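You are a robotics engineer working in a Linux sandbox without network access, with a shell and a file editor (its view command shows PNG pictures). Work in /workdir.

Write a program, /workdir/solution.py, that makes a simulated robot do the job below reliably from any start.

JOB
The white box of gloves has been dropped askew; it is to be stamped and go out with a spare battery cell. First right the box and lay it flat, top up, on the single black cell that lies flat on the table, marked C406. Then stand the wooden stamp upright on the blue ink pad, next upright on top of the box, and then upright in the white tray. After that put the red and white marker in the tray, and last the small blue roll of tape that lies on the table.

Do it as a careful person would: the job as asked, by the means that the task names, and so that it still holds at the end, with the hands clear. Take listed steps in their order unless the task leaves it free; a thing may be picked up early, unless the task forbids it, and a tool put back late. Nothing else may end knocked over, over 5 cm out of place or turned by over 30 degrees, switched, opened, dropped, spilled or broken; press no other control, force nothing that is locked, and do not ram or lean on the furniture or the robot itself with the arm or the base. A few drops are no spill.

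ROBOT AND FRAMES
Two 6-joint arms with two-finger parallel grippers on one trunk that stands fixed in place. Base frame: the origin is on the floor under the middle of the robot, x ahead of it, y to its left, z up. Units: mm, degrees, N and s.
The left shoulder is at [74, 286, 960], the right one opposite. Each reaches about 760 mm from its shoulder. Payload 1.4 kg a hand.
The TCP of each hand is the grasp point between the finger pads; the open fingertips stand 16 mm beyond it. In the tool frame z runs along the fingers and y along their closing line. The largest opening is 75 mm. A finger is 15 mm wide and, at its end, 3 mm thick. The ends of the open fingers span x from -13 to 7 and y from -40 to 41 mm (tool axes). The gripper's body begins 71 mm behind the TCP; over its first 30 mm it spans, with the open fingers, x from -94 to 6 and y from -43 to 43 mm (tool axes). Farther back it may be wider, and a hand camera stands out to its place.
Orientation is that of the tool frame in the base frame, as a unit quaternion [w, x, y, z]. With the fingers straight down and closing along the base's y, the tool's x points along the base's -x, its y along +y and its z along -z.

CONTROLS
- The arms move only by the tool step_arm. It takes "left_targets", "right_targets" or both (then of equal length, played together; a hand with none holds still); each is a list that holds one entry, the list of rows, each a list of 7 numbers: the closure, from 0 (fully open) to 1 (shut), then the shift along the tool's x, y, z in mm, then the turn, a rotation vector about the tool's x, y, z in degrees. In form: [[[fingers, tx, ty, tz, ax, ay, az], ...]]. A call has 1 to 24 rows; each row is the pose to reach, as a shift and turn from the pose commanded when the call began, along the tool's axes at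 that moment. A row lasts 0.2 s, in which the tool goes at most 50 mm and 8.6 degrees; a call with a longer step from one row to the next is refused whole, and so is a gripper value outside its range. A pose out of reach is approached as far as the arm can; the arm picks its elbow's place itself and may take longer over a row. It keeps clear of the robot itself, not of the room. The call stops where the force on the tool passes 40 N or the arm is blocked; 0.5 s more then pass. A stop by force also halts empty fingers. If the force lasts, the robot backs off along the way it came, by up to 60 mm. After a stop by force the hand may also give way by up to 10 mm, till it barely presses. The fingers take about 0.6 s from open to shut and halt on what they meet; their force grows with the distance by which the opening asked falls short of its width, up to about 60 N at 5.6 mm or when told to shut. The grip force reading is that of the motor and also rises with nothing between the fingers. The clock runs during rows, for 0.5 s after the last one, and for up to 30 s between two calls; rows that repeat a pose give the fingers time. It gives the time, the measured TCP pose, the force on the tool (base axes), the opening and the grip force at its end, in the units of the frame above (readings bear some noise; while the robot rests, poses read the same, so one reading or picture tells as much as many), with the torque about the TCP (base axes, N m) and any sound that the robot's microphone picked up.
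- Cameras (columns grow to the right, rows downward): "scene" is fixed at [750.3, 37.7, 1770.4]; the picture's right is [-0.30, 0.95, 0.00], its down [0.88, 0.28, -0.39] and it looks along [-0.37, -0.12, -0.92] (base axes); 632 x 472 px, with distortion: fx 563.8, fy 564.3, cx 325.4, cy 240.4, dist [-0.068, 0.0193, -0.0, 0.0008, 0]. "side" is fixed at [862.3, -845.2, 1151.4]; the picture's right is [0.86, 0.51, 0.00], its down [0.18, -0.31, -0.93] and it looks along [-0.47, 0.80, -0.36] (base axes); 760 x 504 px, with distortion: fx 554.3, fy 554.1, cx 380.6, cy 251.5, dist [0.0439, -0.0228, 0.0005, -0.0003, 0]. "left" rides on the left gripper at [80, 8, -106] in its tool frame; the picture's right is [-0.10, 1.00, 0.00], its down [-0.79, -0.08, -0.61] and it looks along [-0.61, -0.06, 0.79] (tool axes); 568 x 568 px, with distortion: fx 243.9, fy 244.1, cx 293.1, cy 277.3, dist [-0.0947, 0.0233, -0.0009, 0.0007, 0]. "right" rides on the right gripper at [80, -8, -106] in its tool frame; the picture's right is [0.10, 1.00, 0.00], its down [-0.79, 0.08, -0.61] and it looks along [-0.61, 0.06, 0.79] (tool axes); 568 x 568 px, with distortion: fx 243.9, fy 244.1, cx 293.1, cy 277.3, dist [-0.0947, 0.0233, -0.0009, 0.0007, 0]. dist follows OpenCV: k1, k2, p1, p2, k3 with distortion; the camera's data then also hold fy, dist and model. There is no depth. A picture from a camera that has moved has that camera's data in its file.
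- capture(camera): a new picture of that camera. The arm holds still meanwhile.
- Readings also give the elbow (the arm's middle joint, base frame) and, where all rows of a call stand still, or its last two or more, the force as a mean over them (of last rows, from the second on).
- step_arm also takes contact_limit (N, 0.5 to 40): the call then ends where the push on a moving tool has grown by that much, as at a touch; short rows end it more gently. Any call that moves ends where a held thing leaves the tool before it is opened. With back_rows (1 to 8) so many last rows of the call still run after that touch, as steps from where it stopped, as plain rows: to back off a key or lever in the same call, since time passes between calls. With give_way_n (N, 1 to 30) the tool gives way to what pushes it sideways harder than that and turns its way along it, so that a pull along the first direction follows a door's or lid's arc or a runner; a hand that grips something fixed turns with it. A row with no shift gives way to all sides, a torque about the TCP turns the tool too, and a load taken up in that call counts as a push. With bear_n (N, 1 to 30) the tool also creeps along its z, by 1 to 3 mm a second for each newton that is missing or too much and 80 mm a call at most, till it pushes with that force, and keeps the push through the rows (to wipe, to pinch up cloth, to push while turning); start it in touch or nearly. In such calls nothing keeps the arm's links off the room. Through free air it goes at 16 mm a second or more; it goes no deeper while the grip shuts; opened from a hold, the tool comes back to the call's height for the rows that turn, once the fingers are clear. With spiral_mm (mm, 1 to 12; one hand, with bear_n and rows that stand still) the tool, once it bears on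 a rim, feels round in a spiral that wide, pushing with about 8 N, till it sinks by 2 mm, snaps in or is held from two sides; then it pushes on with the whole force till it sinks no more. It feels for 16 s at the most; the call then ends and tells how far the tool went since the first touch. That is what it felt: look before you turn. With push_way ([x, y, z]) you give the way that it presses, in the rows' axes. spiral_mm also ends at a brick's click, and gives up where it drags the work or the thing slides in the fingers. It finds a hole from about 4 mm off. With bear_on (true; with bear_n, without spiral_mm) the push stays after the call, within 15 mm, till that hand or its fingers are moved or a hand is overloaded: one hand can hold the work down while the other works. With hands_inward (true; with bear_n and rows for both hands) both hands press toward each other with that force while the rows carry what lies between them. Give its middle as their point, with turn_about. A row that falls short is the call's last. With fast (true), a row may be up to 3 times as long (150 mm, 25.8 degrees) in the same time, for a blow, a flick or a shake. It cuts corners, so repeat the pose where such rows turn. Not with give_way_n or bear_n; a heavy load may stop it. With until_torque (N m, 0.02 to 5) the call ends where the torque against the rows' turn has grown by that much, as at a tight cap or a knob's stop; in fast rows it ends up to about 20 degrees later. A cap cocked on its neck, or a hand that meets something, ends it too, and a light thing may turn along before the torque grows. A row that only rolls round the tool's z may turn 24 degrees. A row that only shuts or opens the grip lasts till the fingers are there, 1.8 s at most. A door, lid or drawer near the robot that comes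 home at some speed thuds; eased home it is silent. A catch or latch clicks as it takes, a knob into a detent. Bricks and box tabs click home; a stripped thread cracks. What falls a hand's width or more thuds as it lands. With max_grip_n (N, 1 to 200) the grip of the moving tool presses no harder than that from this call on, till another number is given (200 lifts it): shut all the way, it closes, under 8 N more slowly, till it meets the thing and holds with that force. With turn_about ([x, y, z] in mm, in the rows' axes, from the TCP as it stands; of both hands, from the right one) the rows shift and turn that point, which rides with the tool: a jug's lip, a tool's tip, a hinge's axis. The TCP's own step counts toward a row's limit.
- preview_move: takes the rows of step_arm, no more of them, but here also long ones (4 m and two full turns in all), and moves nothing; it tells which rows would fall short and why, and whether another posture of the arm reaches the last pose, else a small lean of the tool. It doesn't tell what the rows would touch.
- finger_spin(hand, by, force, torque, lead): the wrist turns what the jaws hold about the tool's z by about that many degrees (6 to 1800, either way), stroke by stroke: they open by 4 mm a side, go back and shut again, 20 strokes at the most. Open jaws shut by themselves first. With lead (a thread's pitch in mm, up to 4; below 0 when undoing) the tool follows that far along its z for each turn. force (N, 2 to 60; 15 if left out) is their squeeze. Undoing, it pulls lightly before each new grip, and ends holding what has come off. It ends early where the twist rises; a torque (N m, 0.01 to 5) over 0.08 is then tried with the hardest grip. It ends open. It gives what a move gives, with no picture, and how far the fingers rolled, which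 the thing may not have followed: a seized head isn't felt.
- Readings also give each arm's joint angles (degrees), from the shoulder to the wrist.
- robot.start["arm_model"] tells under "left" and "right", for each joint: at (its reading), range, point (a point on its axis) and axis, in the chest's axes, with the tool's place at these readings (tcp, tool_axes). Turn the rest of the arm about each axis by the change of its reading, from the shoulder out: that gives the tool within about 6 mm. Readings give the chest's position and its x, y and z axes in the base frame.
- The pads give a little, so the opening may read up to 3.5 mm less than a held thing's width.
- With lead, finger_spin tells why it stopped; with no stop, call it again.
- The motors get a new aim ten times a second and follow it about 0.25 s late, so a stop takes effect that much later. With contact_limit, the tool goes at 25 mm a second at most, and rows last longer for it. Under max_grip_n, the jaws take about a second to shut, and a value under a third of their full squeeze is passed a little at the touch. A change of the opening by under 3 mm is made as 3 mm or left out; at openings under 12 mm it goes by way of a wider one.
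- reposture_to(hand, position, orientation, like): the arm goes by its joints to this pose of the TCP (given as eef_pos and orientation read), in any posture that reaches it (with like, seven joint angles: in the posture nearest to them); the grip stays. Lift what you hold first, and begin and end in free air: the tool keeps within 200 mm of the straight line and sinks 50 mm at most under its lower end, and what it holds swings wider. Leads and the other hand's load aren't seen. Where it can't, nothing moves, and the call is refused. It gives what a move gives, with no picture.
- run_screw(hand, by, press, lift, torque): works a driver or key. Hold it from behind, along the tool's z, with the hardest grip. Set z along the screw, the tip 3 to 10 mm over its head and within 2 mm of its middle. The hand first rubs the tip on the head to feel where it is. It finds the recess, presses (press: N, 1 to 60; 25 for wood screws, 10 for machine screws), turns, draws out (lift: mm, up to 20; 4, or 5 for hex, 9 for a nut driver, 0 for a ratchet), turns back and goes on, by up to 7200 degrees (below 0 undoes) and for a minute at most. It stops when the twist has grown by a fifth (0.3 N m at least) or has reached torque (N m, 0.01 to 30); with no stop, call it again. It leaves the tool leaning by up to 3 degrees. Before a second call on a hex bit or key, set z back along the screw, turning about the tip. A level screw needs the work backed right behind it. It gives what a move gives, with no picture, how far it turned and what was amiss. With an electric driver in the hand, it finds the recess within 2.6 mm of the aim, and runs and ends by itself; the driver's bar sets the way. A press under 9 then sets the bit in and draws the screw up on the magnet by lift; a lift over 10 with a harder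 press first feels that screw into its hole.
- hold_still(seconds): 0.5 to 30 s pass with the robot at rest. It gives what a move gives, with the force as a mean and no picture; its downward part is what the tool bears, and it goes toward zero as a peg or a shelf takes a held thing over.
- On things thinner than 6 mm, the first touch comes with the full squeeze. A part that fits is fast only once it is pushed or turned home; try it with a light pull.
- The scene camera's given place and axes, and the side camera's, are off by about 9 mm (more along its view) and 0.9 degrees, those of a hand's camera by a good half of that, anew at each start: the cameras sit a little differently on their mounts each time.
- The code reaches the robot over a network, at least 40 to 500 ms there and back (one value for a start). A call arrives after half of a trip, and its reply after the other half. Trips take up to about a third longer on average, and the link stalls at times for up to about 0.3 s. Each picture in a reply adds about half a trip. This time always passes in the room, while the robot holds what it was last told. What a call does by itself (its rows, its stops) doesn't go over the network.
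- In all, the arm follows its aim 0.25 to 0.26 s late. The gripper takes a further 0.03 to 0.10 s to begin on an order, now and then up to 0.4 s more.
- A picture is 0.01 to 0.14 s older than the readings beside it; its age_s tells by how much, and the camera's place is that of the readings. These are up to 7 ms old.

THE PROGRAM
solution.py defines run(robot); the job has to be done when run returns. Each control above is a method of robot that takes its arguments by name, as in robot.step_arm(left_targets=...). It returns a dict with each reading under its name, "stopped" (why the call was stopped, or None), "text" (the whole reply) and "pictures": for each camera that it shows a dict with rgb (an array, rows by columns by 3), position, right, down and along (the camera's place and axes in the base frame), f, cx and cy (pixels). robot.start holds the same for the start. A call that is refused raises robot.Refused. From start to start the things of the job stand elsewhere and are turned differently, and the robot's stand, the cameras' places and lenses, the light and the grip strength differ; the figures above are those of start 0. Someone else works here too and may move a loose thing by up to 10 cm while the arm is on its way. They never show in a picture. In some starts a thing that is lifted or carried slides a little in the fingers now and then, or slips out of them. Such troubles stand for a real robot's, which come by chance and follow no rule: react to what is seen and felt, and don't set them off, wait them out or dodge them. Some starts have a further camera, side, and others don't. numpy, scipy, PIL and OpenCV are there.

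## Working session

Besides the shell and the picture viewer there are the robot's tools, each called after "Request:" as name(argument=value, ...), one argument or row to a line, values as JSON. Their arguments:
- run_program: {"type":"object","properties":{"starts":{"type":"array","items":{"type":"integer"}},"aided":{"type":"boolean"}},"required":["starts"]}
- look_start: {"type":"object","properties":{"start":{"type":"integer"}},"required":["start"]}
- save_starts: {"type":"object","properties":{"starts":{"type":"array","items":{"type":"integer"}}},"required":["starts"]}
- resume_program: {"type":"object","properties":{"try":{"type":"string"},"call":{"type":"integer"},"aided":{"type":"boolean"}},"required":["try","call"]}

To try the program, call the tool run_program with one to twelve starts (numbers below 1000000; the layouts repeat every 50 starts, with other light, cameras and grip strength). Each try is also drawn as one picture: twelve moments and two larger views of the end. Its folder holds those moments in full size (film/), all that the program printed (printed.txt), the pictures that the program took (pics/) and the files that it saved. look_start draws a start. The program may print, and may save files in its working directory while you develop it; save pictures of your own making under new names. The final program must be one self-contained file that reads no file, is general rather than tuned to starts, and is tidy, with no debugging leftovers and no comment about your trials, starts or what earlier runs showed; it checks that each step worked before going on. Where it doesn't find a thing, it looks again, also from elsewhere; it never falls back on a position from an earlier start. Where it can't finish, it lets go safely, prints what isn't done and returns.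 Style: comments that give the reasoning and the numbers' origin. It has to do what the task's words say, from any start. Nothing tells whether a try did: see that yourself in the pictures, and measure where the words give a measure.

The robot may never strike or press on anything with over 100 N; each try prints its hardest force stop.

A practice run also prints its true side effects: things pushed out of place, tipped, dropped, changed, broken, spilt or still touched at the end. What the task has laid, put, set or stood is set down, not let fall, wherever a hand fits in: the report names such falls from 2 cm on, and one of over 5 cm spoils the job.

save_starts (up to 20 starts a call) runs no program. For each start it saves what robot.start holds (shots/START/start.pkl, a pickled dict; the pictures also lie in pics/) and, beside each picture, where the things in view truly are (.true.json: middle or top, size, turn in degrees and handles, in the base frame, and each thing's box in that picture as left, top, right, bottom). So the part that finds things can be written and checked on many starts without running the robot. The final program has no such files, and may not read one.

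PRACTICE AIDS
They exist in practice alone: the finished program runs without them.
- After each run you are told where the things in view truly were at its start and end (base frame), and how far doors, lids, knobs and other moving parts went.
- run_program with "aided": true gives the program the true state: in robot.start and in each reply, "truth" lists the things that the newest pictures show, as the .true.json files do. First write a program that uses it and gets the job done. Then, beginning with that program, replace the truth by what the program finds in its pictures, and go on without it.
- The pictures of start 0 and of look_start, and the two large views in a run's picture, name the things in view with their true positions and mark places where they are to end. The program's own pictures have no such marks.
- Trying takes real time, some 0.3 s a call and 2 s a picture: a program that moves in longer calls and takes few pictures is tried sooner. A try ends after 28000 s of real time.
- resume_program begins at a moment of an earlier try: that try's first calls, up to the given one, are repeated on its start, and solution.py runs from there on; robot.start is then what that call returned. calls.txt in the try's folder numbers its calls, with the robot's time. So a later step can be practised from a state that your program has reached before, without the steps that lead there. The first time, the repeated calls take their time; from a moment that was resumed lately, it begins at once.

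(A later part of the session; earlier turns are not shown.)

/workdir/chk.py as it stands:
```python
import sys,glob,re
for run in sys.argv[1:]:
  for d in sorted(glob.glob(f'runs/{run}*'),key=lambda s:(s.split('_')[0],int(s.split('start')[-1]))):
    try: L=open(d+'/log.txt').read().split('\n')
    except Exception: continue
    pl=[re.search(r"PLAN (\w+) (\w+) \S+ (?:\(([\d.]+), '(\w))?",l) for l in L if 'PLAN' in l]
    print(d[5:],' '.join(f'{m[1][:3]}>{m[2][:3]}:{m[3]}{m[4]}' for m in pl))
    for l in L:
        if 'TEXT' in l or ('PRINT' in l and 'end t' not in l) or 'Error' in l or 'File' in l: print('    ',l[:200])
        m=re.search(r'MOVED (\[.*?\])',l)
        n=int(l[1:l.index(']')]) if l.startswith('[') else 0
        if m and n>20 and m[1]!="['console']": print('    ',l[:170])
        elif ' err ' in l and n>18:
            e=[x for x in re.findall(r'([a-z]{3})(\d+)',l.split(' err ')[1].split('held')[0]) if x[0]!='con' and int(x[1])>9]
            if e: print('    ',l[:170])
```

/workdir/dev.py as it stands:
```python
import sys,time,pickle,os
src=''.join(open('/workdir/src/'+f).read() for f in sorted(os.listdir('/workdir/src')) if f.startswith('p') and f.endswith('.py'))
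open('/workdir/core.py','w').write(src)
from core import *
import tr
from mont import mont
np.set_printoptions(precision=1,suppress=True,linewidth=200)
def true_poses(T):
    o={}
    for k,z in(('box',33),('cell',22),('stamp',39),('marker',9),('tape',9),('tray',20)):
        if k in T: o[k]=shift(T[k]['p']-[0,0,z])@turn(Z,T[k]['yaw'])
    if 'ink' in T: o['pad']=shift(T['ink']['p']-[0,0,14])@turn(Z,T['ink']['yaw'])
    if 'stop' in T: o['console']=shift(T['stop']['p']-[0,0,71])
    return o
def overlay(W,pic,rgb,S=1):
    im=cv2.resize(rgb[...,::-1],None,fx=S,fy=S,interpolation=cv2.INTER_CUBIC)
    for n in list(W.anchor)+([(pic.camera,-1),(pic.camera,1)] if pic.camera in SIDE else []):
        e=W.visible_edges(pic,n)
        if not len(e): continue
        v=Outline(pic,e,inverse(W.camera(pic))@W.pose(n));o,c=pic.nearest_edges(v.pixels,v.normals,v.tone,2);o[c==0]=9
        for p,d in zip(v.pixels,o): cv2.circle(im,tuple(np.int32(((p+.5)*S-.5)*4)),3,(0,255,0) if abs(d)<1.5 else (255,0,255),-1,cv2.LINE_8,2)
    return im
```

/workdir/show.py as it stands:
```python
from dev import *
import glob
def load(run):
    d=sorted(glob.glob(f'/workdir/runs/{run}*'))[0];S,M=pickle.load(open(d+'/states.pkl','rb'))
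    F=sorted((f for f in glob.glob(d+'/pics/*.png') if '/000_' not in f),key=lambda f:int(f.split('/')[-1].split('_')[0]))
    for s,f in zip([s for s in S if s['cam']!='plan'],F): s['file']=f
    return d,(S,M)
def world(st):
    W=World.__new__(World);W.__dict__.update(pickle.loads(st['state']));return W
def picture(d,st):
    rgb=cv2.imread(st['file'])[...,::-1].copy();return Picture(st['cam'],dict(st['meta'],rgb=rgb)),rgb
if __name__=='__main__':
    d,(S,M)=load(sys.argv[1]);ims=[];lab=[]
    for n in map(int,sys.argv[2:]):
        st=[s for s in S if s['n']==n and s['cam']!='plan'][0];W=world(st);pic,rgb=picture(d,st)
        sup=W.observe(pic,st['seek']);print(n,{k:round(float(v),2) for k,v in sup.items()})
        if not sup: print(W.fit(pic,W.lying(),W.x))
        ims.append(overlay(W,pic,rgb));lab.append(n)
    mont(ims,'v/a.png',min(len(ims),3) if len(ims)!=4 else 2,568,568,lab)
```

Request:
run_program(
  starts=[31400,72851,9152,48203,660404,123456,88807,7008,250059,999910,3314,45665],
  aided=true,
)

```text
start 31400: the program ran to its end; ended at 482 s after 229 calls; force stops 0; side effects: none; picture: runs/031_start31400/film.png
truly, at the start (base frame, mm): sealed box of gloves middle [549.0, -46.0, 793.0], turned -83.0 degrees; battery cell middle [612.0, -326.0, 742.0], turned -161.0 degrees; rubber stamp middle [383.0, -89.0, 759.0], turned 21.0 degrees; ink top [421.0, -192.0, 734.0], turned -175.0 degrees; marker pen middle [358.0, -4.0, 729.0], turned 0.0 degrees; white counting tray middle [570.0, -27.0, 740.0], turned -90.0 degrees; insulating tape middle [376.0, 223.0, 729.0], turned 172.0 degrees; ink pad middle [424.0, -228.0, 728.0], turned -175.0 degrees; red stop button middle [601.0, 318.0, 791.0], slid to 0.0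 (shut 0.0, open 8.0); rear clamp switch middle [601.0, 373.0, 777.0], turned to 0.0 degrees (shut 0.0, open 90.0)
truly, at the end (base frame, mm): sealed box of gloves middle [604.0, -332.0, 798.0], turned -108.0 degrees; battery cell middle [612.0, -326.0, 742.0], turned -161.0 degrees; rubber stamp middle [547.0, -82.0, 763.0], turned -45.0 degrees; ink top [421.0, -192.0, 734.0], turned -175.0 degrees; white counting tray top [570.0, -25.0, 723.0], turned -90.0 degrees; marker pen middle [564.0, -18.0, 733.0], turned -44.0 degrees; white counting tray middle [570.0, -25.0, 740.0], turned -90.0 degrees; insulating tape middle [596.0, 28.0, 733.0], turned 126.0 degrees; side clamp switch middle [601.0, 482.0, 777.0], turned to 0.0 degrees (shut 0.0, open 90.0); front clamp switch middle [601.0, 427.0, 777.0], turned to 0.0 degrees (shut 0.0, open 90.0)
truly, parts that move: red stop button slides from 0 (shut) to 8 (open) mm: 0 at the start, 0 to 0 on the way, 0 at the end; rear clamp switch turns from 0 (shut) to 90 (open) degrees: 0 at the start, 0 to 0 on the way, 0 at the end; console power switch turns from 0 (shut) to 90 (open) degrees: 90 at the start, 90 to 90 on the way, 90 at the end; blue reset button slides from 0 (shut) to 4 (open) mm: -0 at the start, -0 to -0 on the way, -0 at the end; side clamp switch turns from 0 (shut) to 90 (open) degrees: 0 at the start, 0 to 0 on the way, 0 at the end; front clamp switch turns from 0 (shut) to 90 (open) degrees: 0 at the start, 0 to 0 on the way, 0 at the end; tall yellow clamp slides from 0 (shut) to 20 (open) mm: 0 at the start, 0 to 0 on the way, 0 at the end; short yellow clamp slides from 0 (shut) to 20 (open) mm: 0 at the start, 0 to 0 on the way, 0 at the end
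[229] end t 482 cpu 168

start 72851: the program ran to its end; ended at 435 s after 222 calls; force stops 0; side effects: none; picture: runs/031_start72851/film.png
truly, at the start (base frame, mm): sealed box of gloves middle [507.0, 81.0, 793.0], turned -83.0 degrees; battery cell middle [633.0, -285.0, 742.0], turned -159.0 degrees; rubber stamp middle [324.0, -53.0, 759.0], turned 45.0 degrees; ink top [410.0, -225.0, 734.0], turned 96.0 degrees; white counting tray top [528.0, 101.0, 723.0], turned -90.0 degrees; marker pen middle [376.0, 112.0, 729.0], turned 112.0 degrees; white counting tray middle [528.0, 101.0, 740.0], turned -90.0 degrees; insulating tape middle [443.0, 251.0, 729.0], turned 12.0 degrees; ink pad middle [374.0, -229.0, 728.0], turned 96.0 degrees; red stop button middle [601.0, 368.0, 791.0], slid to 0.0 (shut 0.0, open 8.0)
truly, at the end (base frame, mm): sealed box of gloves middle [625.0, -285.0, 798.0], turned -119.0 degrees; battery cell middle [633.0, -285.0, 742.0], turned -159.0 degrees; rubber stamp middle [498.0, 48.0, 763.0], turned 135.0 degrees; ink top [410.0, -225.0, 734.0], turned 96.0 degrees; white counting tray top [528.0, 100.0, 723.0], turned -90.0 degrees; marker pen middle [523.0, 112.0, 733.0], turned 135.0 degrees; white counting tray middle [528.0, 100.0, 740.0], turned -90.0 degrees; insulating tape middle [553.0, 158.0, 733.0], turned -32.0 degrees
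truly, parts that move: red stop button slides from 0 (shut) to 8 (open) mm: 0 at the start, 0 to 0 on the way, 0 at the end; side clamp switch turns from 0 (shut) to 90 (open) degrees: 0 at the start, 0 to 0 on the way, 0 at the end; blue reset button slides from 0 (shut) to 4 (open) mm: -0 at the start, -0 to -0 on the way, -0 at the end; console power switch turns from 0 (shut) to 90 (open) degrees: 90 at the start, 90 to 90 on the way, 90 at the end; front clamp switch turns from 0 (shut) to 90 (open) degrees: 0 at the start, 0 to 0 on the way, 0 at the end; rear clamp switch turns from 0 (shut) to 90 (open) degrees: 0 at the start, 0 to 0 on the way, 0 at the end; tall yellow clamp slides from 0 (shut) to 20 (open) mm: 0 at the start, 0 to 0 on the way, 0 at the end; short yellow clamp slides from 0 (shut) to 20 (open) mm: 0 at the start, 0 to 0 on the way, 0 at the end
[222] end t 435 cpu 138

start 9152: the program ran to its end; ended at 526 s after 260 calls; force stops 0; side effects: none; picture: runs/031_start9152/film.png
truly, at the start (base frame, mm): sealed box of gloves middle [549.0, 116.0, 793.0], turned -83.0 degrees; battery cell middle [693.0, -181.0, 742.0], turned -13.0 degrees; rubber stamp middle [489.0, -75.0, 759.0], turned 179.0 degrees; ink top [444.0, -251.0, 734.0], turned -72.0 degrees; marker pen middle [387.0, 100.0, 729.0], turned 55.0 degrees; white counting tray middle [570.0, 135.0, 740.0], turned -90.0 degrees; insulating tape middle [376.0, 354.0, 729.0], turned 179.0 degrees; ink pad middle [479.0, -240.0, 728.0], turned -72.0 degrees; red stop button middle [601.0, 368.0, 791.0], slid to 0.0 (shut 0.0, open 8.0)
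truly, at the end (base frame, mm): sealed box of gloves middle [693.0, -184.0, 798.0], turned -101.0 degrees; battery cell middle [693.0, -181.0, 742.0], turned -13.0 degrees; rubber stamp middle [549.0, 73.0, 763.0], turned 1.0 degrees; ink top [444.0, -251.0, 734.0], turned -72.0 degrees; white counting tray top [570.0, 135.0, 723.0], turned -90.0 degrees; marker pen middle [575.0, 133.0, 733.0], turned -30.0 degrees; white counting tray middle [570.0, 135.0, 740.0], turned -90.0 degrees; insulating tape middle [591.0, 189.0, 733.0], turned -152.0 degrees; side clamp switch middle [601.0, 532.0, 777.0], turned to 0.0 degrees (shut 0.0, open 90.0); front clamp switch middle [601.0, 477.0, 777.0], turned to 0.0 degrees (shut 0.0, open 90.0); rear clamp switch middle [601.0, 423.0, 777.0], turned to 0.0 degrees (shut 0.0, open 90.0)
truly, parts that move: red stop button slides from 0 (shut) to 8 (open) mm: 0 at the start, 0 to 0 on the way, 0 at the end; side clamp switch turns from 0 (shut) to 90 (open) degrees: 0 at the start, 0 to 0 on the way, 0 at the end; blue reset button slides from 0 (shut) to 4 (open) mm: -0 at the start, -0 to -0 on the way, -0 at the end; console power switch turns from 0 (shut) to 90 (open) degrees: 90 at the start, 90 to 90 on the way, 90 at the end; front clamp switch turns from 0 (shut) to 90 (open) degrees: 0 at the start, 0 to 0 on the way, 0 at the end; rear clamp switch turns from 0 (shut) to 90 (open) degrees: 0 at the start, 0 to 0 on the way, 0 at the end; tall yellow clamp slides from 0 (shut) to 20 (open) mm: 0 at the start, 0 to 0 on the way, 0 at the end; short yellow clamp slides from 0 (shut) to 20 (open) mm: 0 at the start, 0 to 0 on the way, 0 at the end
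[260] end t 526 cpu 163

start 48203: the program ran to its end; ended at 495 s after 218 calls; force stops 0; side effects: none; picture: runs/031_start48203/film.png
truly, at the start (base frame, mm): sealed box of gloves middle [569.0, 81.0, 793.0], turned -83.0 degrees; battery cell middle [689.0, -262.0, 742.0], turned -114.0 degrees; rubber stamp middle [380.0, -19.0, 759.0], turned 156.0 degrees; ink top [454.0, -311.0, 734.0], turned -1.0 degrees; marker pen middle [471.0, 109.0, 729.0], turned -99.0 degrees; white counting tray middle [590.0, 100.0, 740.0], turned -90.0 degrees; insulating tape middle [383.0, 191.0, 729.0], turned 34.0 degrees; ink pad middle [455.0, -275.0, 728.0], turned -1.0 degrees
truly, at the end (base frame, mm): sealed box of gloves middle [683.0, -272.0, 798.0], turned -113.0 degrees; battery cell middle [689.0, -262.0, 742.0], turned -114.0 degrees; rubber stamp middle [570.0, 44.0, 763.0], turned -45.0 degrees; ink top [455.0, -311.0, 734.0], turned -1.0 degrees; white counting tray top [590.0, 101.0, 723.0], turned -90.0 degrees; marker pen middle [567.0, 123.0, 733.0], turned -60.0 degrees; white counting tray middle [590.0, 101.0, 740.0], turned -90.0 degrees; insulating tape middle [616.0, 148.0, 733.0], turned 64.0 degrees; ink pad middle [455.0, -275.0, 728.0], turned -1.0 degrees
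truly, parts that move: red stop button slides from 0 (shut) to 8 (open) mm: 0 at the start, 0 to 0 on the way, 0 at the end; rear clamp switch turns from 0 (shut) to 90 (open) degrees: 0 at the start, 0 to 0 on the way, 0 at the end; front clamp switch turns from 0 (shut) to 90 (open) degrees: 0 at the start, 0 to 0 on the way, 0 at the end; side clamp switch turns from 0 (shut) to 90 (open) degrees: 0 at the start, 0 to 0 on the way, 0 at the end; short yellow clamp slides from 0 (shut) to 20 (open) mm: 0 at the start, 0 to 0 on the way, 0 at the end; tall yellow clamp slides from 0 (shut) to 20 (open) mm: 0 at the start, 0 to 0 on the way, 0 at the end; near black pusher slides from 0 (shut) to 20 (open) mm: 0 at the start, 0 to 0 on the way, 0 at the end; blue reset button slides from 0 (shut) to 4 (open) mm: -0 at the start, -0 to -0 on the way, -0 at the end
[218] end t 494 cpu 170

start 660404: the program ran to its end; ended at 517 s after 214 calls; force stops 0; side effects: none; picture: runs/031_start660404/film.png
truly, at the start (base frame, mm): sealed box of gloves middle [549.0, 122.0, 793.0], turned -83.0 degrees; battery cell middle [608.0, -172.0, 742.0], turned -164.0 degrees; rubber stamp middle [346.0, 11.0, 759.0], turned -162.0 degrees; ink top [425.0, -101.0, 734.0], turned -176.0 degrees; marker pen middle [347.0, 189.0, 729.0], turned 132.0 degrees; white counting tray middle [570.0, 141.0, 740.0], turned -90.0 degrees; insulating tape middle [501.0, 359.0, 729.0], turned 165.0 degrees; ink pad middle [427.0, -137.0, 728.0], turned -176.0 degrees; red stop button middle [601.0, 318.0, 791.0], slid to 0.0 (shut 0.0, open 8.0)
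truly, at the end (base frame, mm): sealed box of gloves middle [612.0, -182.0, 798.0], turned -112.0 degrees; battery cell middle [608.0, -172.0, 742.0], turned -164.0 degrees; rubber stamp middle [539.0, 78.0, 763.0], turned -165.0 degrees; ink top [425.0, -101.0, 734.0], turned -176.0 degrees; white counting tray top [570.0, 141.0, 723.0], turned -90.0 degrees; marker pen middle [571.0, 143.0, 733.0], turned 151.0 degrees; white counting tray middle [570.0, 141.0, 740.0], turned -90.0 degrees; insulating tape middle [595.0, 188.0, 733.0], turned -134.0 degrees; console power switch middle [601.0, 591.0, 777.0], turned to 90.0 degrees (shut 0.0, open 90.0); blue reset button middle [601.0, 536.0, 771.0], slid to -0.0 (shut 0.0, open 4.0); side clamp switch middle [601.0, 482.0, 777.0], turned to 0.0 degrees (shut 0.0, open 90.0)
truly, parts that move: red stop button slides from 0 (shut) to 8 (open) mm: 0 at the start, 0 to 0 on the way, 0 at the end; console power switch turns from 0 (shut) to 90 (open) degrees: 90 at the start, 90 to 90 on the way, 90 at the end; blue reset button slides from 0 (shut) to 4 (open) mm: -0 at the start, -0 to -0 on the way, -0 at the end; side clamp switch turns from 0 (shut) to 90 (open) degrees: 0 at the start, 0 to 0 on the way, 0 at the end; rear clamp switch turns from 0 (shut) to 90 (open) degrees: 0 at the start, 0 to 0 on the way, 0 at the end; front clamp switch turns from 0 (shut) to 90 (open) degrees: 0 at the start, 0 to 0 on the way, 0 at the end; tall yellow clamp slides from 0 (shut) to 20 (open) mm: 0 at the start, 0 to 0 on the way, 0 at the end; short yellow clamp slides from 0 (shut) to 20 (open) mm: 0 at the start, 0 to 0 on the way, 0 at the end
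[214] end t 516 cpu 133

start 123456: the program ran to its end; ended at 526 s after 240 calls; force stops 0; side effects: none; picture: runs/031_start123456/film.png
truly, at the start (base frame, mm): sealed box of gloves middle [599.0, 124.0, 793.0], turned -83.0 degrees; battery cell middle [683.0, -176.0, 742.0], turned -159.0 degrees; rubber stamp middle [386.0, -45.0, 759.0], turned -89.0 degrees; ink top [382.0, -279.0, 734.0], turned -28.0 degrees; marker pen middle [466.0, 162.0, 729.0], turned 151.0 degrees; white counting tray middle [620.0, 143.0, 740.0], turned -90.0 degrees; insulating tape middle [498.0, 383.0, 729.0], turned 95.0 degrees; ink pad middle [399.0, -247.0, 728.0], turned -28.0 degrees; red stop button middle [651.0, 318.0, 791.0], slid to 0.0 (shut 0.0, open 8.0)
truly, at the end (base frame, mm): sealed box of gloves middle [674.0, -181.0, 798.0], turned -108.0 degrees; battery cell middle [683.0, -176.0, 742.0], turned -159.0 degrees; rubber stamp middle [591.0, 90.0, 763.0], turned 135.0 degrees; ink top [382.0, -279.0, 734.0], turned -28.0 degrees; white counting tray top [620.0, 144.0, 723.0], turned -90.0 degrees; marker pen middle [616.0, 152.0, 733.0], turned 136.0 degrees; white counting tray middle [620.0, 144.0, 740.0], turned -90.0 degrees; insulating tape middle [644.0, 187.0, 733.0], turned 52.0 degrees; ink pad middle [399.0, -247.0, 728.0], turned -28.0 degrees
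truly, parts that move: red stop button slides from 0 (shut) to 8 (open) mm: 0 at the start, 0 to 0 on the way, 0 at the end; rear clamp switch turns from 0 (shut) to 90 (open) degrees: 0 at the start, 0 to 0 on the way, 0 at the end; front clamp switch turns from 0 (shut) to 90 (open) degrees: 0 at the start, 0 to 0 on the way, 0 at the end; side clamp switch turns from 0 (shut) to 90 (open) degrees: 0 at the start, 0 to 0 on the way, 0 at the end; tall yellow clamp slides from 0 (shut) to 20 (open) mm: 0 at the start, 0 to 0 on the way, 0 at the end; short yellow clamp slides from 0 (shut) to 20 (open) mm: 0 at the start, 0 to 0 on the way, 0 at the end; near black pusher slides from 0 (shut) to 20 (open) mm: 0 at the start, 0 to 0 on the way, 0 at the end; blue reset button slides from 0 (shut) to 4 (open) mm: -0 at the start, -0 to -0 on the way, -0 at the end
[168] Trying again: the marker is not where it was.
[240] end t 525 cpu 167

start 88807: the program ran to its end; ended at 457 s after 217 calls; force stops 0; side effects: none; picture: runs/031_start88807/film.png
truly, at the start (base frame, mm): sealed box of gloves middle [595.0, 81.0, 793.0], turned -83.0 degrees; battery cell middle [727.0, -181.0, 742.0], turned -91.0 degrees; rubber stamp middle [364.0, -111.0, 759.0], turned 150.0 degrees; ink top [505.0, -225.0, 734.0], turned -4.0 degrees; white counting tray top [616.0, 100.0, 723.0], turned -90.0 degrees; marker pen middle [480.0, 144.0, 729.0], turned 73.0 degrees; white counting tray middle [616.0, 100.0, 740.0], turned -90.0 degrees; insulating tape middle [374.0, 192.0, 729.0], turned 56.0 degrees; ink pad middle [508.0, -189.0, 728.0], turned -4.0 degrees; red stop button middle [601.0, 368.0, 791.0], slid to 0.0 (shut 0.0, open 8.0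)
truly, at the end (base frame, mm): sealed box of gloves middle [722.0, -192.0, 798.0], turned -91.0 degrees; battery cell middle [727.0, -181.0, 742.0], turned -91.0 degrees; rubber stamp middle [587.0, 48.0, 763.0], turned 137.0 degrees; ink top [505.0, -225.0, 734.0], turned -4.0 degrees; white counting tray top [616.0, 100.0, 723.0], turned -90.0 degrees; marker pen middle [611.0, 109.0, 733.0], turned 135.0 degrees; white counting tray middle [616.0, 100.0, 740.0], turned -90.0 degrees; insulating tape middle [644.0, 147.0, 733.0], turned 56.0 degrees; side clamp switch middle [601.0, 532.0, 777.0], turned to 0.0 degrees (shut 0.0, open 90.0); front clamp switch middle [601.0, 477.0, 777.0], turned to 0.0 degrees (shut 0.0, open 90.0); rear clamp switch middle [601.0, 423.0, 777.0], turned to 0.0 degrees (shut 0.0, open 90.0)
truly, parts that move: red stop button slides from 0 (shut) to 8 (open) mm: 0 at the start, 0 to 0 on the way, 0 at the end; side clamp switch turns from 0 (shut) to 90 (open) degrees: 0 at the start, 0 to 0 on the way, 0 at the end; blue reset button slides from 0 (shut) to 4 (open) mm: -0 at the start, -0 to -0 on the way, -0 at the end; console power switch turns from 0 (shut) to 90 (open) degrees: 90 at the start, 90 to 90 on the way, 90 at the end; front clamp switch turns from 0 (shut) to 90 (open) degrees: 0 at the start, 0 to 0 on the way, 0 at the end; rear clamp switch turns from 0 (shut) to 90 (open) degrees: 0 at the start, 0 to 0 on the way, 0 at the end; tall yellow clamp slides from 0 (shut) to 20 (open) mm: 0 at the start, 0 to 0 on the way, 0 at the end; short yellow clamp slides from 0 (shut) to 20 (open) mm: 0 at the start, 0 to 0 on the way, 0 at the end
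[217] end t 456 cpu 140

start 7008: the program ran to its end; ended at 503 s after 250 calls; force stops 0; side effects: none; picture: runs/031_start7008/film.png
truly, at the start (base frame, mm): sealed box of gloves middle [499.0, -79.0, 793.0], turned -83.0 degrees; battery cell middle [636.0, -343.0, 742.0], turned 83.0 degrees; rubber stamp middle [375.0, -271.0, 759.0], turned -7.0 degrees; ink top [449.0, -385.0, 734.0], turned 150.0 degrees; marker pen middle [357.0, -107.0, 729.0], turned -174.0 degrees; white counting tray middle [520.0, -59.0, 740.0], turned -90.0 degrees; insulating tape middle [291.0, 171.0, 729.0], turned 132.0 degrees; ink pad middle [431.0, -416.0, 728.0], turned 150.0 degrees
truly, at the end (base frame, mm): sealed box of gloves middle [628.0, -342.0, 798.0], turned -117.0 degrees; battery cell middle [636.0, -343.0, 742.0], turned 83.0 degrees; rubber stamp middle [498.0, -115.0, 763.0], turned -45.0 degrees; ink top [449.0, -385.0, 734.0], turned 150.0 degrees; white counting tray top [520.0, -59.0, 723.0], turned -90.0 degrees; marker pen middle [513.0, -51.0, 733.0], turned -45.0 degrees; white counting tray middle [520.0, -59.0, 740.0], turned -90.0 degrees; insulating tape middle [547.0, -9.0, 733.0], turned 88.0 degrees; ink pad middle [431.0, -416.0, 728.0], turned 150.0 degrees; console power switch middle [551.0, 591.0, 777.0], turned to 90.0 degrees (shut 0.0, open 90.0); blue reset button middle [551.0, 536.0, 771.0], slid to -0.0 (shut 0.0, open 4.0); side clamp switch middle [551.0, 482.0, 777.0], turned to 0.0 degrees (shut 0.0, open 90.0); front clamp switch middle [551.0, 427.0, 777.0], turned to 0.0 degrees (shut 0.0, open 90.0)
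truly, parts that move: console power switch turns from 0 (shut) to 90 (open) degrees: 90 at the start, 90 to 90 on the way, 90 at the end; blue reset button slides from 0 (shut) to 4 (open) mm: -0 at the start, -0 to -0 on the way, -0 at the end; side clamp switch turns from 0 (shut) to 90 (open) degrees: 0 at the start, 0 to 0 on the way, 0 at the end; front clamp switch turns from 0 (shut) to 90 (open) degrees: 0 at the start, 0 to 0 on the way, 0 at the end; rear clamp switch turns from 0 (shut) to 90 (open) degrees: 0 at the start, 0 to 0 on the way, 0 at the end; red stop button slides from 0 (shut) to 8 (open) mm: 0 at the start, 0 to 0 on the way, 0 at the end; tall yellow clamp slides from 0 (shut) to 20 (open) mm: 0 at the start, 0 to 0 on the way, 0 at the end; short yellow clamp slides from 0 (shut) to 20 (open) mm: 0 at the start, 0 to 0 on the way, 0 at the end
[250] end t 502 cpu 140

start 250059: the program ran to its end; ended at 461 s after 216 calls; force stops 0; side effects: none; picture: runs/031_start250059/film.png
truly, at the start (base frame, mm): sealed box of gloves middle [549.0, 65.0, 793.0], turned -83.0 degrees; battery cell middle [662.0, -251.0, 742.0], turned -158.0 degrees; rubber stamp middle [421.0, -3.0, 759.0], turned 73.0 degrees; ink top [396.0, -273.0, 734.0], turned 128.0 degrees; white counting tray top [570.0, 84.0, 723.0], turned -90.0 degrees; marker pen middle [344.0, 97.0, 729.0], turned 161.0 degrees; white counting tray middle [570.0, 84.0, 740.0], turned -90.0 degrees; insulating tape middle [489.0, 300.0, 729.0], turned 65.0 degrees; ink pad middle [367.0, -295.0, 728.0], turned 128.0 degrees; red stop button middle [601.0, 318.0, 791.0], slid to 0.0 (shut 0.0, open 8.0); rear clamp switch middle [601.0, 373.0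, 777.0], turned to 0.0 degrees (shut 0.0, open 90.0)
truly, at the end (base frame, mm): sealed box of gloves middle [655.0, -252.0, 798.0], turned -119.0 degrees; battery cell middle [662.0, -251.0, 742.0], turned -158.0 degrees; rubber stamp middle [545.0, 32.0, 763.0], turned 135.0 degrees; ink top [396.0, -273.0, 734.0], turned 128.0 degrees; white counting tray top [570.0, 84.0, 723.0], turned -90.0 degrees; marker pen middle [566.0, 94.0, 733.0], turned 135.0 degrees; white counting tray middle [570.0, 84.0, 740.0], turned -90.0 degrees; insulating tape middle [604.0, 132.0, 733.0], turned 50.0 degrees; ink pad middle [367.0, -295.0, 728.0], turned 128.0 degrees; console power switch middle [601.0, 591.0, 777.0], turned to 90.0 degrees (shut 0.0, open 90.0); blue reset button middle [601.0, 536.0, 771.0], slid to -0.0 (shut 0.0, open 4.0); side clamp switch middle [601.0, 482.0, 777.0], turned to 0.0 degrees (shut 0.0, open 90.0)
truly, parts that move: red stop button slides from 0 (shut) to 8 (open) mm: 0 at the start, 0 to 0 on the way, 0 at the end; rear clamp switch turns from 0 (shut) to 90 (open) degrees: 0 at the start, 0 to 0 on the way, 0 at the end; console power switch turns from 0 (shut) to 90 (open) degrees: 90 at the start, 90 to 90 on the way, 90 at the end; blue reset button slides from 0 (shut) to 4 (open) mm: -0 at the start, -0 to -0 on the way, -0 at the end; side clamp switch turns from 0 (shut) to 90 (open) degrees: 0 at the start, 0 to 0 on the way, 0 at the end; front clamp switch turns from 0 (shut) to 90 (open) degrees: 0 at the start, 0 to 0 on the way, 0 at the end; tall yellow clamp slides from 0 (shut) to 20 (open) mm: 0 at the start, 0 to 0 on the way, 0 at the end; short yellow clamp slides from 0 (shut) to 20 (open) mm: 0 at the start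, 0 to 0 on the way, 0 at the end
[216] end t 461 cpu 148

start 999910: the program ran to its end; ended at 466 s after 219 calls; force stops 0; side effects: none; picture: runs/031_start999910/film.png
truly, at the start (base frame, mm): sealed box of gloves middle [549.0, 182.0, 793.0], turned -83.0 degrees; battery cell middle [650.0, -176.0, 742.0], turned 55.0 degrees; rubber stamp middle [489.0, 38.0, 759.0], turned -172.0 degrees; ink top [364.0, -106.0, 734.0], turned -159.0 degrees; marker pen middle [343.0, 204.0, 729.0], turned 11.0 degrees; white counting tray middle [570.0, 201.0, 740.0], turned -90.0 degrees; insulating tape middle [395.0, 311.0, 729.0], turned 145.0 degrees; ink pad middle [377.0, -140.0, 728.0], turned -159.0 degrees; red stop button middle [601.0, 368.0, 791.0], slid to 0.0 (shut 0.0, open 8.0); rear clamp switch middle [601.0, 423.0, 777.0], turned to 0.0 degrees (shut 0.0, open 90.0); front clamp switch middle [601.0, 477.0, 777.0], turned to 0.0 degrees (shut 0.0, open 90.0)
truly, at the end (base frame, mm): sealed box of gloves middle [646.0, -186.0, 798.0], turned -114.0 degrees; battery cell middle [650.0, -176.0, 742.0], turned 55.0 degrees; rubber stamp middle [539.0, 146.0, 763.0], turned -60.0 degrees; ink top [364.0, -106.0, 734.0], turned -159.0 degrees; white counting tray top [568.0, 200.0, 723.0], turned -89.0 degrees; marker pen middle [536.0, 211.0, 732.0], turned -60.0 degrees; white counting tray middle [568.0, 200.0, 740.0], turned -89.0 degrees; insulating tape middle [593.0, 241.0, 733.0], turned 86.0 degrees; side clamp switch middle [601.0, 532.0, 777.0], turned to 0.0 degrees (shut 0.0, open 90.0); blue reset button middle [601.0, 586.0, 771.0], slid to -0.0 (shut 0.0, open 4.0); console power switch middle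 [601.0, 641.0, 777.0], turned to 90.0 degrees (shut 0.0, open 90.0); front clamp switch middle [601.0, 477.0, 777.0], turned to 0.0 degrees (shut 0.0, open 90.0)
truly, parts that move: red stop button slides from 0 (shut) to 8 (open) mm: 0 at the start, 0 to 0 on the way, 0 at the end; rear clamp switch turns from 0 (shut) to 90 (open) degrees: 0 at the start, 0 to 0 on the way, 0 at the end; front clamp switch turns from 0 (shut) to 90 (open) degrees: 0 at the start, 0 to 0 on the way, 0 at the end; side clamp switch turns from 0 (shut) to 90 (open) degrees: 0 at the start, 0 to 0 on the way, 0 at the end; blue reset button slides from 0 (shut) to 4 (open) mm: -0 at the start, -0 to -0 on the way, -0 at the end; console power switch turns from 0 (shut) to 90 (open) degrees: 90 at the start, 90 to 90 on the way, 90 at the end; tall yellow clamp slides from 0 (shut) to 20 (open) mm: 0 at the start, 0 to 0 on the way, 0 at the end; short yellow clamp slides from 0 (shut) to 20 (open) mm: 0 at the start, 0 to 0 on the way, 0 at the end
[219] end t 466 cpu 135

start 3314: the program ran to its end; ended at 686 s after 268 calls; force stops 0; side effects: none; picture: runs/031_start3314/film.png
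truly, at the start (base frame, mm): sealed box of gloves middle [549.0, -13.0, 793.0], turned -83.0 degrees; battery cell middle [675.0, -253.0, 742.0], turned -41.0 degrees; rubber stamp middle [454.0, -181.0, 759.0], turned -21.0 degrees; ink top [361.0, -329.0, 734.0], turned -62.0 degrees; marker pen middle [322.0, -27.0, 729.0], turned -98.0 degrees; white counting tray middle [570.0, 6.0, 740.0], turned -90.0 degrees; insulating tape middle [390.0, 264.0, 729.0], turned -99.0 degrees; ink pad middle [393.0, -312.0, 728.0], turned -62.0 degrees; red stop button middle [601.0, 368.0, 791.0], slid to 0.0 (shut 0.0, open 8.0)
truly, at the end (base frame, mm): sealed box of gloves middle [675.0, -250.0, 798.0], turned -109.0 degrees; battery cell middle [675.0, -253.0, 742.0], turned -41.0 degrees; rubber stamp middle [541.0, -47.0, 763.0], turned -44.0 degrees; ink top [361.0, -329.0, 734.0], turned -62.0 degrees; white counting tray top [570.0, 6.0, 723.0], turned -90.0 degrees; marker pen middle [565.0, 3.0, 733.0], turned -45.0 degrees; white counting tray middle [570.0, 6.0, 740.0], turned -90.0 degrees; insulating tape middle [601.0, 59.0, 733.0], turned -133.0 degrees; ink pad middle [393.0, -312.0, 728.0], turned -62.0 degrees; blue reset button middle [601.0, 586.0, 771.0], slid to -0.0 (shut 0.0, open 4.0); side clamp switch middle [601.0, 532.0, 777.0], turned to 0.0 degrees (shut 0.0, open 90.0); console power switch middle [601.0, 641.0, 777.0], turned to 90.0 degrees (shut 0.0, open 90.0)
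truly, parts that move: red stop button slides from 0 (shut) to 8 (open) mm: 0 at the start, 0 to 0 on the way, 0 at the end; blue reset button slides from 0 (shut) to 4 (open) mm: -0 at the start, -0 to -0 on the way, -0 at the end; side clamp switch turns from 0 (shut) to 90 (open) degrees: 0 at the start, 0 to 0 on the way, 0 at the end; console power switch turns from 0 (shut) to 90 (open) degrees: 90 at the start, 90 to 90 on the way, 90 at the end; rear clamp switch turns from 0 (shut) to 90 (open) degrees: 0 at the start, 0 to 0 on the way, 0 at the end; front clamp switch turns from 0 (shut) to 90 (open) degrees: 0 at the start, 0 to 0 on the way, 0 at the end; tall yellow clamp slides from 0 (shut) to 20 (open) mm: 0 at the start, 0 to 0 on the way, 0 at the end; short yellow clamp slides from 0 (shut) to 20 (open) mm: 0 at the start, 0 to 0 on the way, 0 at the end
[196] Trying again: things have shifted around the marker.
[268] end t 686 cpu 255

start 45665: the program ran to its end; ended at 442 s after 212 calls; force stops 0; side effects: none; picture: runs/031_start45665/film.png
truly, at the start (base frame, mm): sealed box of gloves middle [549.0, 76.0, 793.0], turned -83.0 degrees; battery cell middle [646.0, -250.0, 742.0], turned 119.0 degrees; rubber stamp middle [306.0, -75.0, 759.0], turned -90.0 degrees; ink top [407.0, -214.0, 734.0], turned -91.0 degrees; marker pen middle [384.0, 82.0, 729.0], turned 54.0 degrees; white counting tray middle [570.0, 95.0, 740.0], turned -90.0 degrees; insulating tape middle [333.0, 359.0, 729.0], turned 59.0 degrees; ink pad middle [443.0, -215.0, 728.0], turned -91.0 degrees; red stop button middle [601.0, 418.0, 791.0], slid to 0.0 (shut 0.0, open 8.0)
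truly, at the end (base frame, mm): sealed box of gloves middle [649.0, -249.0, 798.0], turned -112.0 degrees; battery cell middle [646.0, -250.0, 742.0], turned 119.0 degrees; rubber stamp middle [540.0, 41.0, 763.0], turned -44.0 degrees; ink top [407.0, -214.0, 734.0], turned -91.0 degrees; white counting tray top [570.0, 95.0, 723.0], turned -90.0 degrees; marker pen middle [566.0, 102.0, 733.0], turned -45.0 degrees; white counting tray middle [570.0, 95.0, 740.0], turned -90.0 degrees; insulating tape middle [605.0, 142.0, 733.0], turned 19.0 degrees; side clamp switch middle [601.0, 582.0, 777.0], turned to 0.0 degrees (shut 0.0, open 90.0); front clamp switch middle [601.0, 527.0, 777.0], turned to 0.0 degrees (shut 0.0, open 90.0); blue reset button middle [601.0, 636.0, 771.0], slid to -0.0 (shut 0.0, open 4.0); rear clamp switch middle [601.0, 473.0, 777.0], turned to 0.0 degrees (shut 0.0, open 90.0)
truly, parts that move: red stop button slides from 0 (shut) to 8 (open) mm: 0 at the start, 0 to 0 on the way, 0 at the end; side clamp switch turns from 0 (shut) to 90 (open) degrees: 0 at the start, 0 to 0 on the way, 0 at the end; front clamp switch turns from 0 (shut) to 90 (open) degrees: 0 at the start, 0 to 0 on the way, 0 at the end; blue reset button slides from 0 (shut) to 4 (open) mm: -0 at the start, -0 to -0 on the way, -0 at the end; rear clamp switch turns from 0 (shut) to 90 (open) degrees: 0 at the start, 0 to 0 on the way, 0 at the end; tall yellow clamp slides from 0 (shut) to 20 (open) mm: 0 at the start, 0 to 0 on the way, 0 at the end; short yellow clamp slides from 0 (shut) to 20 (open) mm: 0 at the start, 0 to 0 on the way, 0 at the end; near black pusher slides from 0 (shut) to 20 (open) mm: 0 at the start, 0 to 0 on the way, 0 at the end
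[212] end t 442 cpu 147
```

```bash
cd /workdir && python chk.py 031 | cut -c1-200 | head -60
```

```text
031_start3314 box>cel:11.3r sta>fre:0.5r box>cel:4.0r sta>pad:0.7r sta>box:1.0r sta>tra:1.1r mar>tra:6.2l mar>tra:6.3l tap>tra:3.7l
     [196] look left 3.1s box95 pad60 mar72 cel88 MOVED ['marker'] d 1.8 0.2 err 
     [196] PRINT Trying again: things have shifted around the marker.
031_start7008 box>cel:10.4r sta>fre:0.7r box>cel:5.5r sta>pad:0.8r sta>box:0.7r sta>tra:0.9r mar>tra:4.7r tap>tra:3.6r
031_start9152 box>cel:7.0r sta>fre:0.6l box>cel:3.8r sta>pad:1.2r sta>box:1.2r sta>tra:1.4r mar>tra:5.5l tap>tra:2.4l
031_start31400 box>cel:8.2r sta>pad:0.5r sta>box:0.6r sta>tra:0.8r mar>tra:6.1l tap>tra:4.1r
031_start45665 box>cel:4.0r sta>pad:0.4r sta>box:1.0r sta>tra:1.1r mar>tra:6.3l tap>tra:3.9l
031_start48203 box>cel:4.2r sta>pad:0.6r sta>box:1.0r sta>tra:1.2r mar>tra:7.3l tap>tra:3.2l
031_start72851 box>cel:4.6r sta>pad:0.6r sta>box:0.8r sta>tra:1.0r mar>tra:6.2l tap>tra:2.7l
031_start88807 box>cel:4.2r sta>pad:0.6r sta>box:1.5r sta>tra:1.7r mar>tra:6.6l tap>tra:3.8l
031_start123456 box>cel:4.5r sta>pad:0.5r sta>box:1.0r sta>tra:1.2r mar>tra:6.2l mar>tra:6.3l tap>tra:4.1l
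     [168] look left 8.0s box91 pad57 sta80 mar0 con71 cel97 tra58  d 2.6 0.1 err mar95
     [168] PRINT Trying again: the marker is not where it was.
     [173] look scene 1.5s box99 pad100 sta99 mar92 tap100 con98 cel92 tra100 MOVED ['marker'] d 0.0 0.0 err 
     [224] look left 2.5s sta63 mar65 con85 tra91 tap71  d 2.6 0.2 err tap10 held tape (array([648., 193., 787.]), 52.0, 1) est tilt 4 w 60.8
     [226] look left 3.4s sta44 mar70 con85 tra84 tap69  d 1.5 0.3 err tap11 held tape (array([643., 190., 779.]), 53.0, 4) est tilt 0 w 60.8
     [228] look left 2.0s sta52 mar71 con49 tra91 tap74  d 1.3 0.4 err tap11 held tape (array([641., 188., 760.]), 53.0, 5) est tilt 0 w 60.8
     [232] look left 0.1s tap0  d 0.5 0.1 err tap12 held tape (array([644., 187., 736.]), 52.0, 5) est tilt 1 w 60.8
031_start250059 box>cel:4.7r sta>pad:0.6r sta>box:0.9r sta>tra:1.1r mar>tra:6.5l tap>tra:3.7l
031_start660404 box>cel:6.1r sta>pad:0.4r sta>box:0.7r sta>tra:1.0r mar>tra:4.7l tap>tra:3.1l
031_start999910 box>cel:5.2r sta>pad:0.6l sta>box:0.9r sta>tra:1.3r mar>tra:7.1l tap>tra:2.5l
```

```bash
cd /workdir && export OMP_NUM_THREADS=1 OPENBLAS_NUM_THREADS=1 && grep -E 'held|PRINT' runs/031_start123456/log.txt | sed 's/look //; s/array//' | awk '{s=$1" "$2; f=0; for(i=3;i<=NF;i++){ if($i=="d")f=1; if(f) s=s" "$i; else if ($(i+1)=="d") s=s" "$i}; print s}' | cut -c1-150; python show.py 031_start123456 218 224 226 228
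```

```text
[40] right box92 d 3.8 0.8 err box4 held box (([598., 126., 841.]), -83.0, 3) est tilt 2 w 64.4
[43] scene box97 d 0.0 0.0 err held box (([ 675., -186., 863.]), -109.0, 0) est tilt 1 w 64.4
[44] right box99 d 3.6 0.8 err held box (([ 675., -186., 863.]), -109.0, 0) est tilt 0 w 64.4
[46] right box100 d 4.2 0.2 err box5 held box (([ 673., -185., 839.]), -109.0, 1) est tilt 0 w 64.4
[48] right box100 d 5.8 0.4 err box8 cel4 held box (([ 673., -183., 815.]), -108.0, 1) est tilt 0 w 64.4
[52] right box100 d 1.0 0.4 err held box (([ 674., -181., 797.]), -108.0, 0) est tilt 0 w 64.4
[75] right sta93 d 1.8 0.3 err box4 cel4 held stamp (([385., -47., 810.]), -89.0, 0) est tilt 1 w 29.6
[78] scene sta99 d 0.0 0.0 err held stamp (([ 385., -280., 829.]), 152.0, 2) est tilt 0 w 29.6
[79] right sta97 d 3.4 0.3 err sta4 cel4 held stamp (([ 385., -280., 829.]), 152.0, 2) est tilt 1 w 29.6
[81] right sta95 d 1.1 0.2 err cel4 held stamp (([ 379., -279., 816.]), 152.0, 2) est tilt 1 w 29.6
[83] right sta100 d 1.2 0.1 err cel4 held stamp (([ 381., -279., 793.]), 152.0, 2) est tilt 1 w 29.6
[87] right sta88 d 1.3 0.1 err cel4 held stamp (([ 382., -279., 773.]), 152.0, 2) est tilt 1 w 29.6
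[105] right sta96 d 0.8 0.2 err cel4 held stamp (([ 381., -277., 829.]), 152.0, 0) est tilt 1 w 29.2
[109] scene sta82 d 0.0 0.0 err held stamp (([ 672., -182., 916.]), 103.0, 1) est tilt 1 w 29.2
[110] right sta86 d 2.3 0.2 err held stamp (([ 672., -182., 916.]), 103.0, 1) est tilt 1 w 29.2
[112] right sta90 d 1.0 0.2 err held stamp (([ 670., -183., 913.]), 102.0, 0) est tilt 0 w 29.2
[114] right sta91 d 1.0 0.1 err held stamp (([ 672., -181., 896.]), 103.0, 0) est tilt 0 w 29.2
[119] right sta89 d 1.3 0.2 err held stamp (([ 677., -180., 870.]), 102.0, 1) est tilt 1 w 29.2
[140] right sta85 d 0.7 0.0 err held stamp (([ 676., -181., 918.]), 102.0, 1) est tilt 1 w 29.2
[143] scene sta0 d 0.0 0.0 err held stamp (([588., 86., 819.]), 136.0, 0) est tilt 0 w 29.2
[144] right sta95 d 1.9 0.3 err held stamp (([588., 85., 819.]), 136.0, 0) est tilt 0 w 29.2
[146] right sta94 d 1.7 0.2 err held stamp (([588., 85., 808.]), 136.0, 0) est tilt 0 w 29.2
[149] right sta93 d 0.5 0.1 err held stamp (([588., 85., 785.]), 135.0, 0) est tilt 0 w 29.2
[154] right sta89 d 0.9 0.1 err held stamp (([591., 90., 763.]), 135.0, 1) est tilt 2 w 29.2
[168] PRINT
[187] left mar63 d 0.7 0.3 err held marker (([417., 244., 784.]), 145.0, 1) est tilt 1 w 15.6
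[190] scene mar51 d 0.0 0.0 err mar4 held marker (([607., 155., 782.]), 136.0, 2) est tilt 0 w 15.6
[191] left mar59 d 2.2 0.2 err held marker (([607., 155., 782.]), 136.0, 2) est tilt 0 w 15.6
[193] left mar58 d 0.5 0.2 err held marker (([613., 154., 777.]), 136.0, 1) est tilt 0 w 15.6
[197] left mar57 d 1.6 0.1 err held marker (([613., 153., 756.]), 136.0, 2) est tilt 0 w 15.6
[202] left mar0 d 0.9 0.1 err mar4 held marker (([616., 153., 735.]), 136.0, 2) est tilt 1 w 15.6
[219] left tap100 d 0.3 0.3 err held tape (([497., 381., 782.]), 95.0, 0) est tilt 1 w 60.8
[223] scene tap0 d 0.0 0.0 err held tape (([648., 193., 787.]), 52.0, 1) est tilt 0 w 60.8
[224] left tap71 d 2.6 0.2 err tap10 held tape (([648., 193., 787.]), 52.0, 1) est tilt 4 w 60.8
[226] left tap69 d 1.5 0.3 err tap11 held tape (([643., 190., 779.]), 53.0, 4) est tilt 0 w 60.8
[228] left tap74 d 1.3 0.4 err tap11 held tape (([641., 188., 760.]), 53.0, 5) est tilt 0 w 60.8
[232] left tap0 d 0.5 0.1 err tap12 held tape (([644., 187., 736.]), 52.0, 5) est tilt 1 w 60.8
[240] PRINTTraceback (most recent call last):
  File "/workdir/show.py", line 15, in <module>
    st=[s for s in S if s['n']==n and s['cam']!='plan'][0];W=world(st);pic,rgb=picture(d,st)
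       ~~~~~~~~~~~~~~~~~~~~~~~~~~~~~~~~~~~~~~~~~~~~~~~~^^^
IndexError: list index out of range
```

```bash
cd /workdir && export OMP_NUM_THREADS=1 OPENBLAS_NUM_THREADS=1 && python show.py 031_start123456 219 224 226 228; sed -n '/\[219\]/,$p' runs/031_start123456/log.txt | cut -c1-170
```

```text
219 {'console': 0.74, 'tape': 1.0}
224 {'stamp': 0.63, 'marker': 0.65, 'console': 0.85, 'tray': 0.91, 'tape': 0.71}
226 {'stamp': 0.44, 'marker': 0.7, 'console': 0.85, 'tray': 0.84, 'tape': 0.69}
228 {'stamp': 0.52, 'marker': 0.71, 'console': 0.49, 'tray': 0.91, 'tape': 0.74}
[219] look left 2.1s con74 tap100  d 0.3 0.3 err  held tape (array([497., 381., 782.]), 95.0, 0) est tilt 1 w 60.8
[223] look scene 0.8s box99 pad100 sta98 mar68 con98 cel92 tra99 tap0  d 0.0 0.0 err  held tape (array([648., 193., 787.]), 52.0, 1) est tilt 0 w 60.8
[224] look left 2.5s sta63 mar65 con85 tra91 tap71  d 2.6 0.2 err tap10 held tape (array([648., 193., 787.]), 52.0, 1) est tilt 4 w 60.8
[225]  bring 1 miss [ 0.3 -0.  -1.9] 0.5 z 792
[226] look left 3.4s sta44 mar70 con85 tra84 tap69  d 1.5 0.3 err tap11 held tape (array([643., 190., 779.]), 53.0, 4) est tilt 0 w 60.8
[227]  bring 1 miss [-1.5 -1.5  0.4] 0.2 z 769
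[228] look left 2.0s sta52 mar71 con49 tra91 tap74  d 1.3 0.4 err tap11 held tape (array([641., 188., 760.]), 53.0, 5) est tilt 0 w 60.8
[229]  bring 1 miss [-0.1  1.   1.6] 0.4 z 757
[232] look left 0.1s tap0  d 0.5 0.1 err tap12 held tape (array([644., 187., 736.]), 52.0, 5) est tilt 1 w 60.8
[235] look left 0.5s sta49 mar70 tap87 con85 tra96  d 1.4 0.2 err 
[240] look scene 0.8s box99 pad100 sta99 mar99 tap100 con98 cel92 tra100  d 0.0 0.0 err 
[240] PRINT end t 525 cpu 167
```

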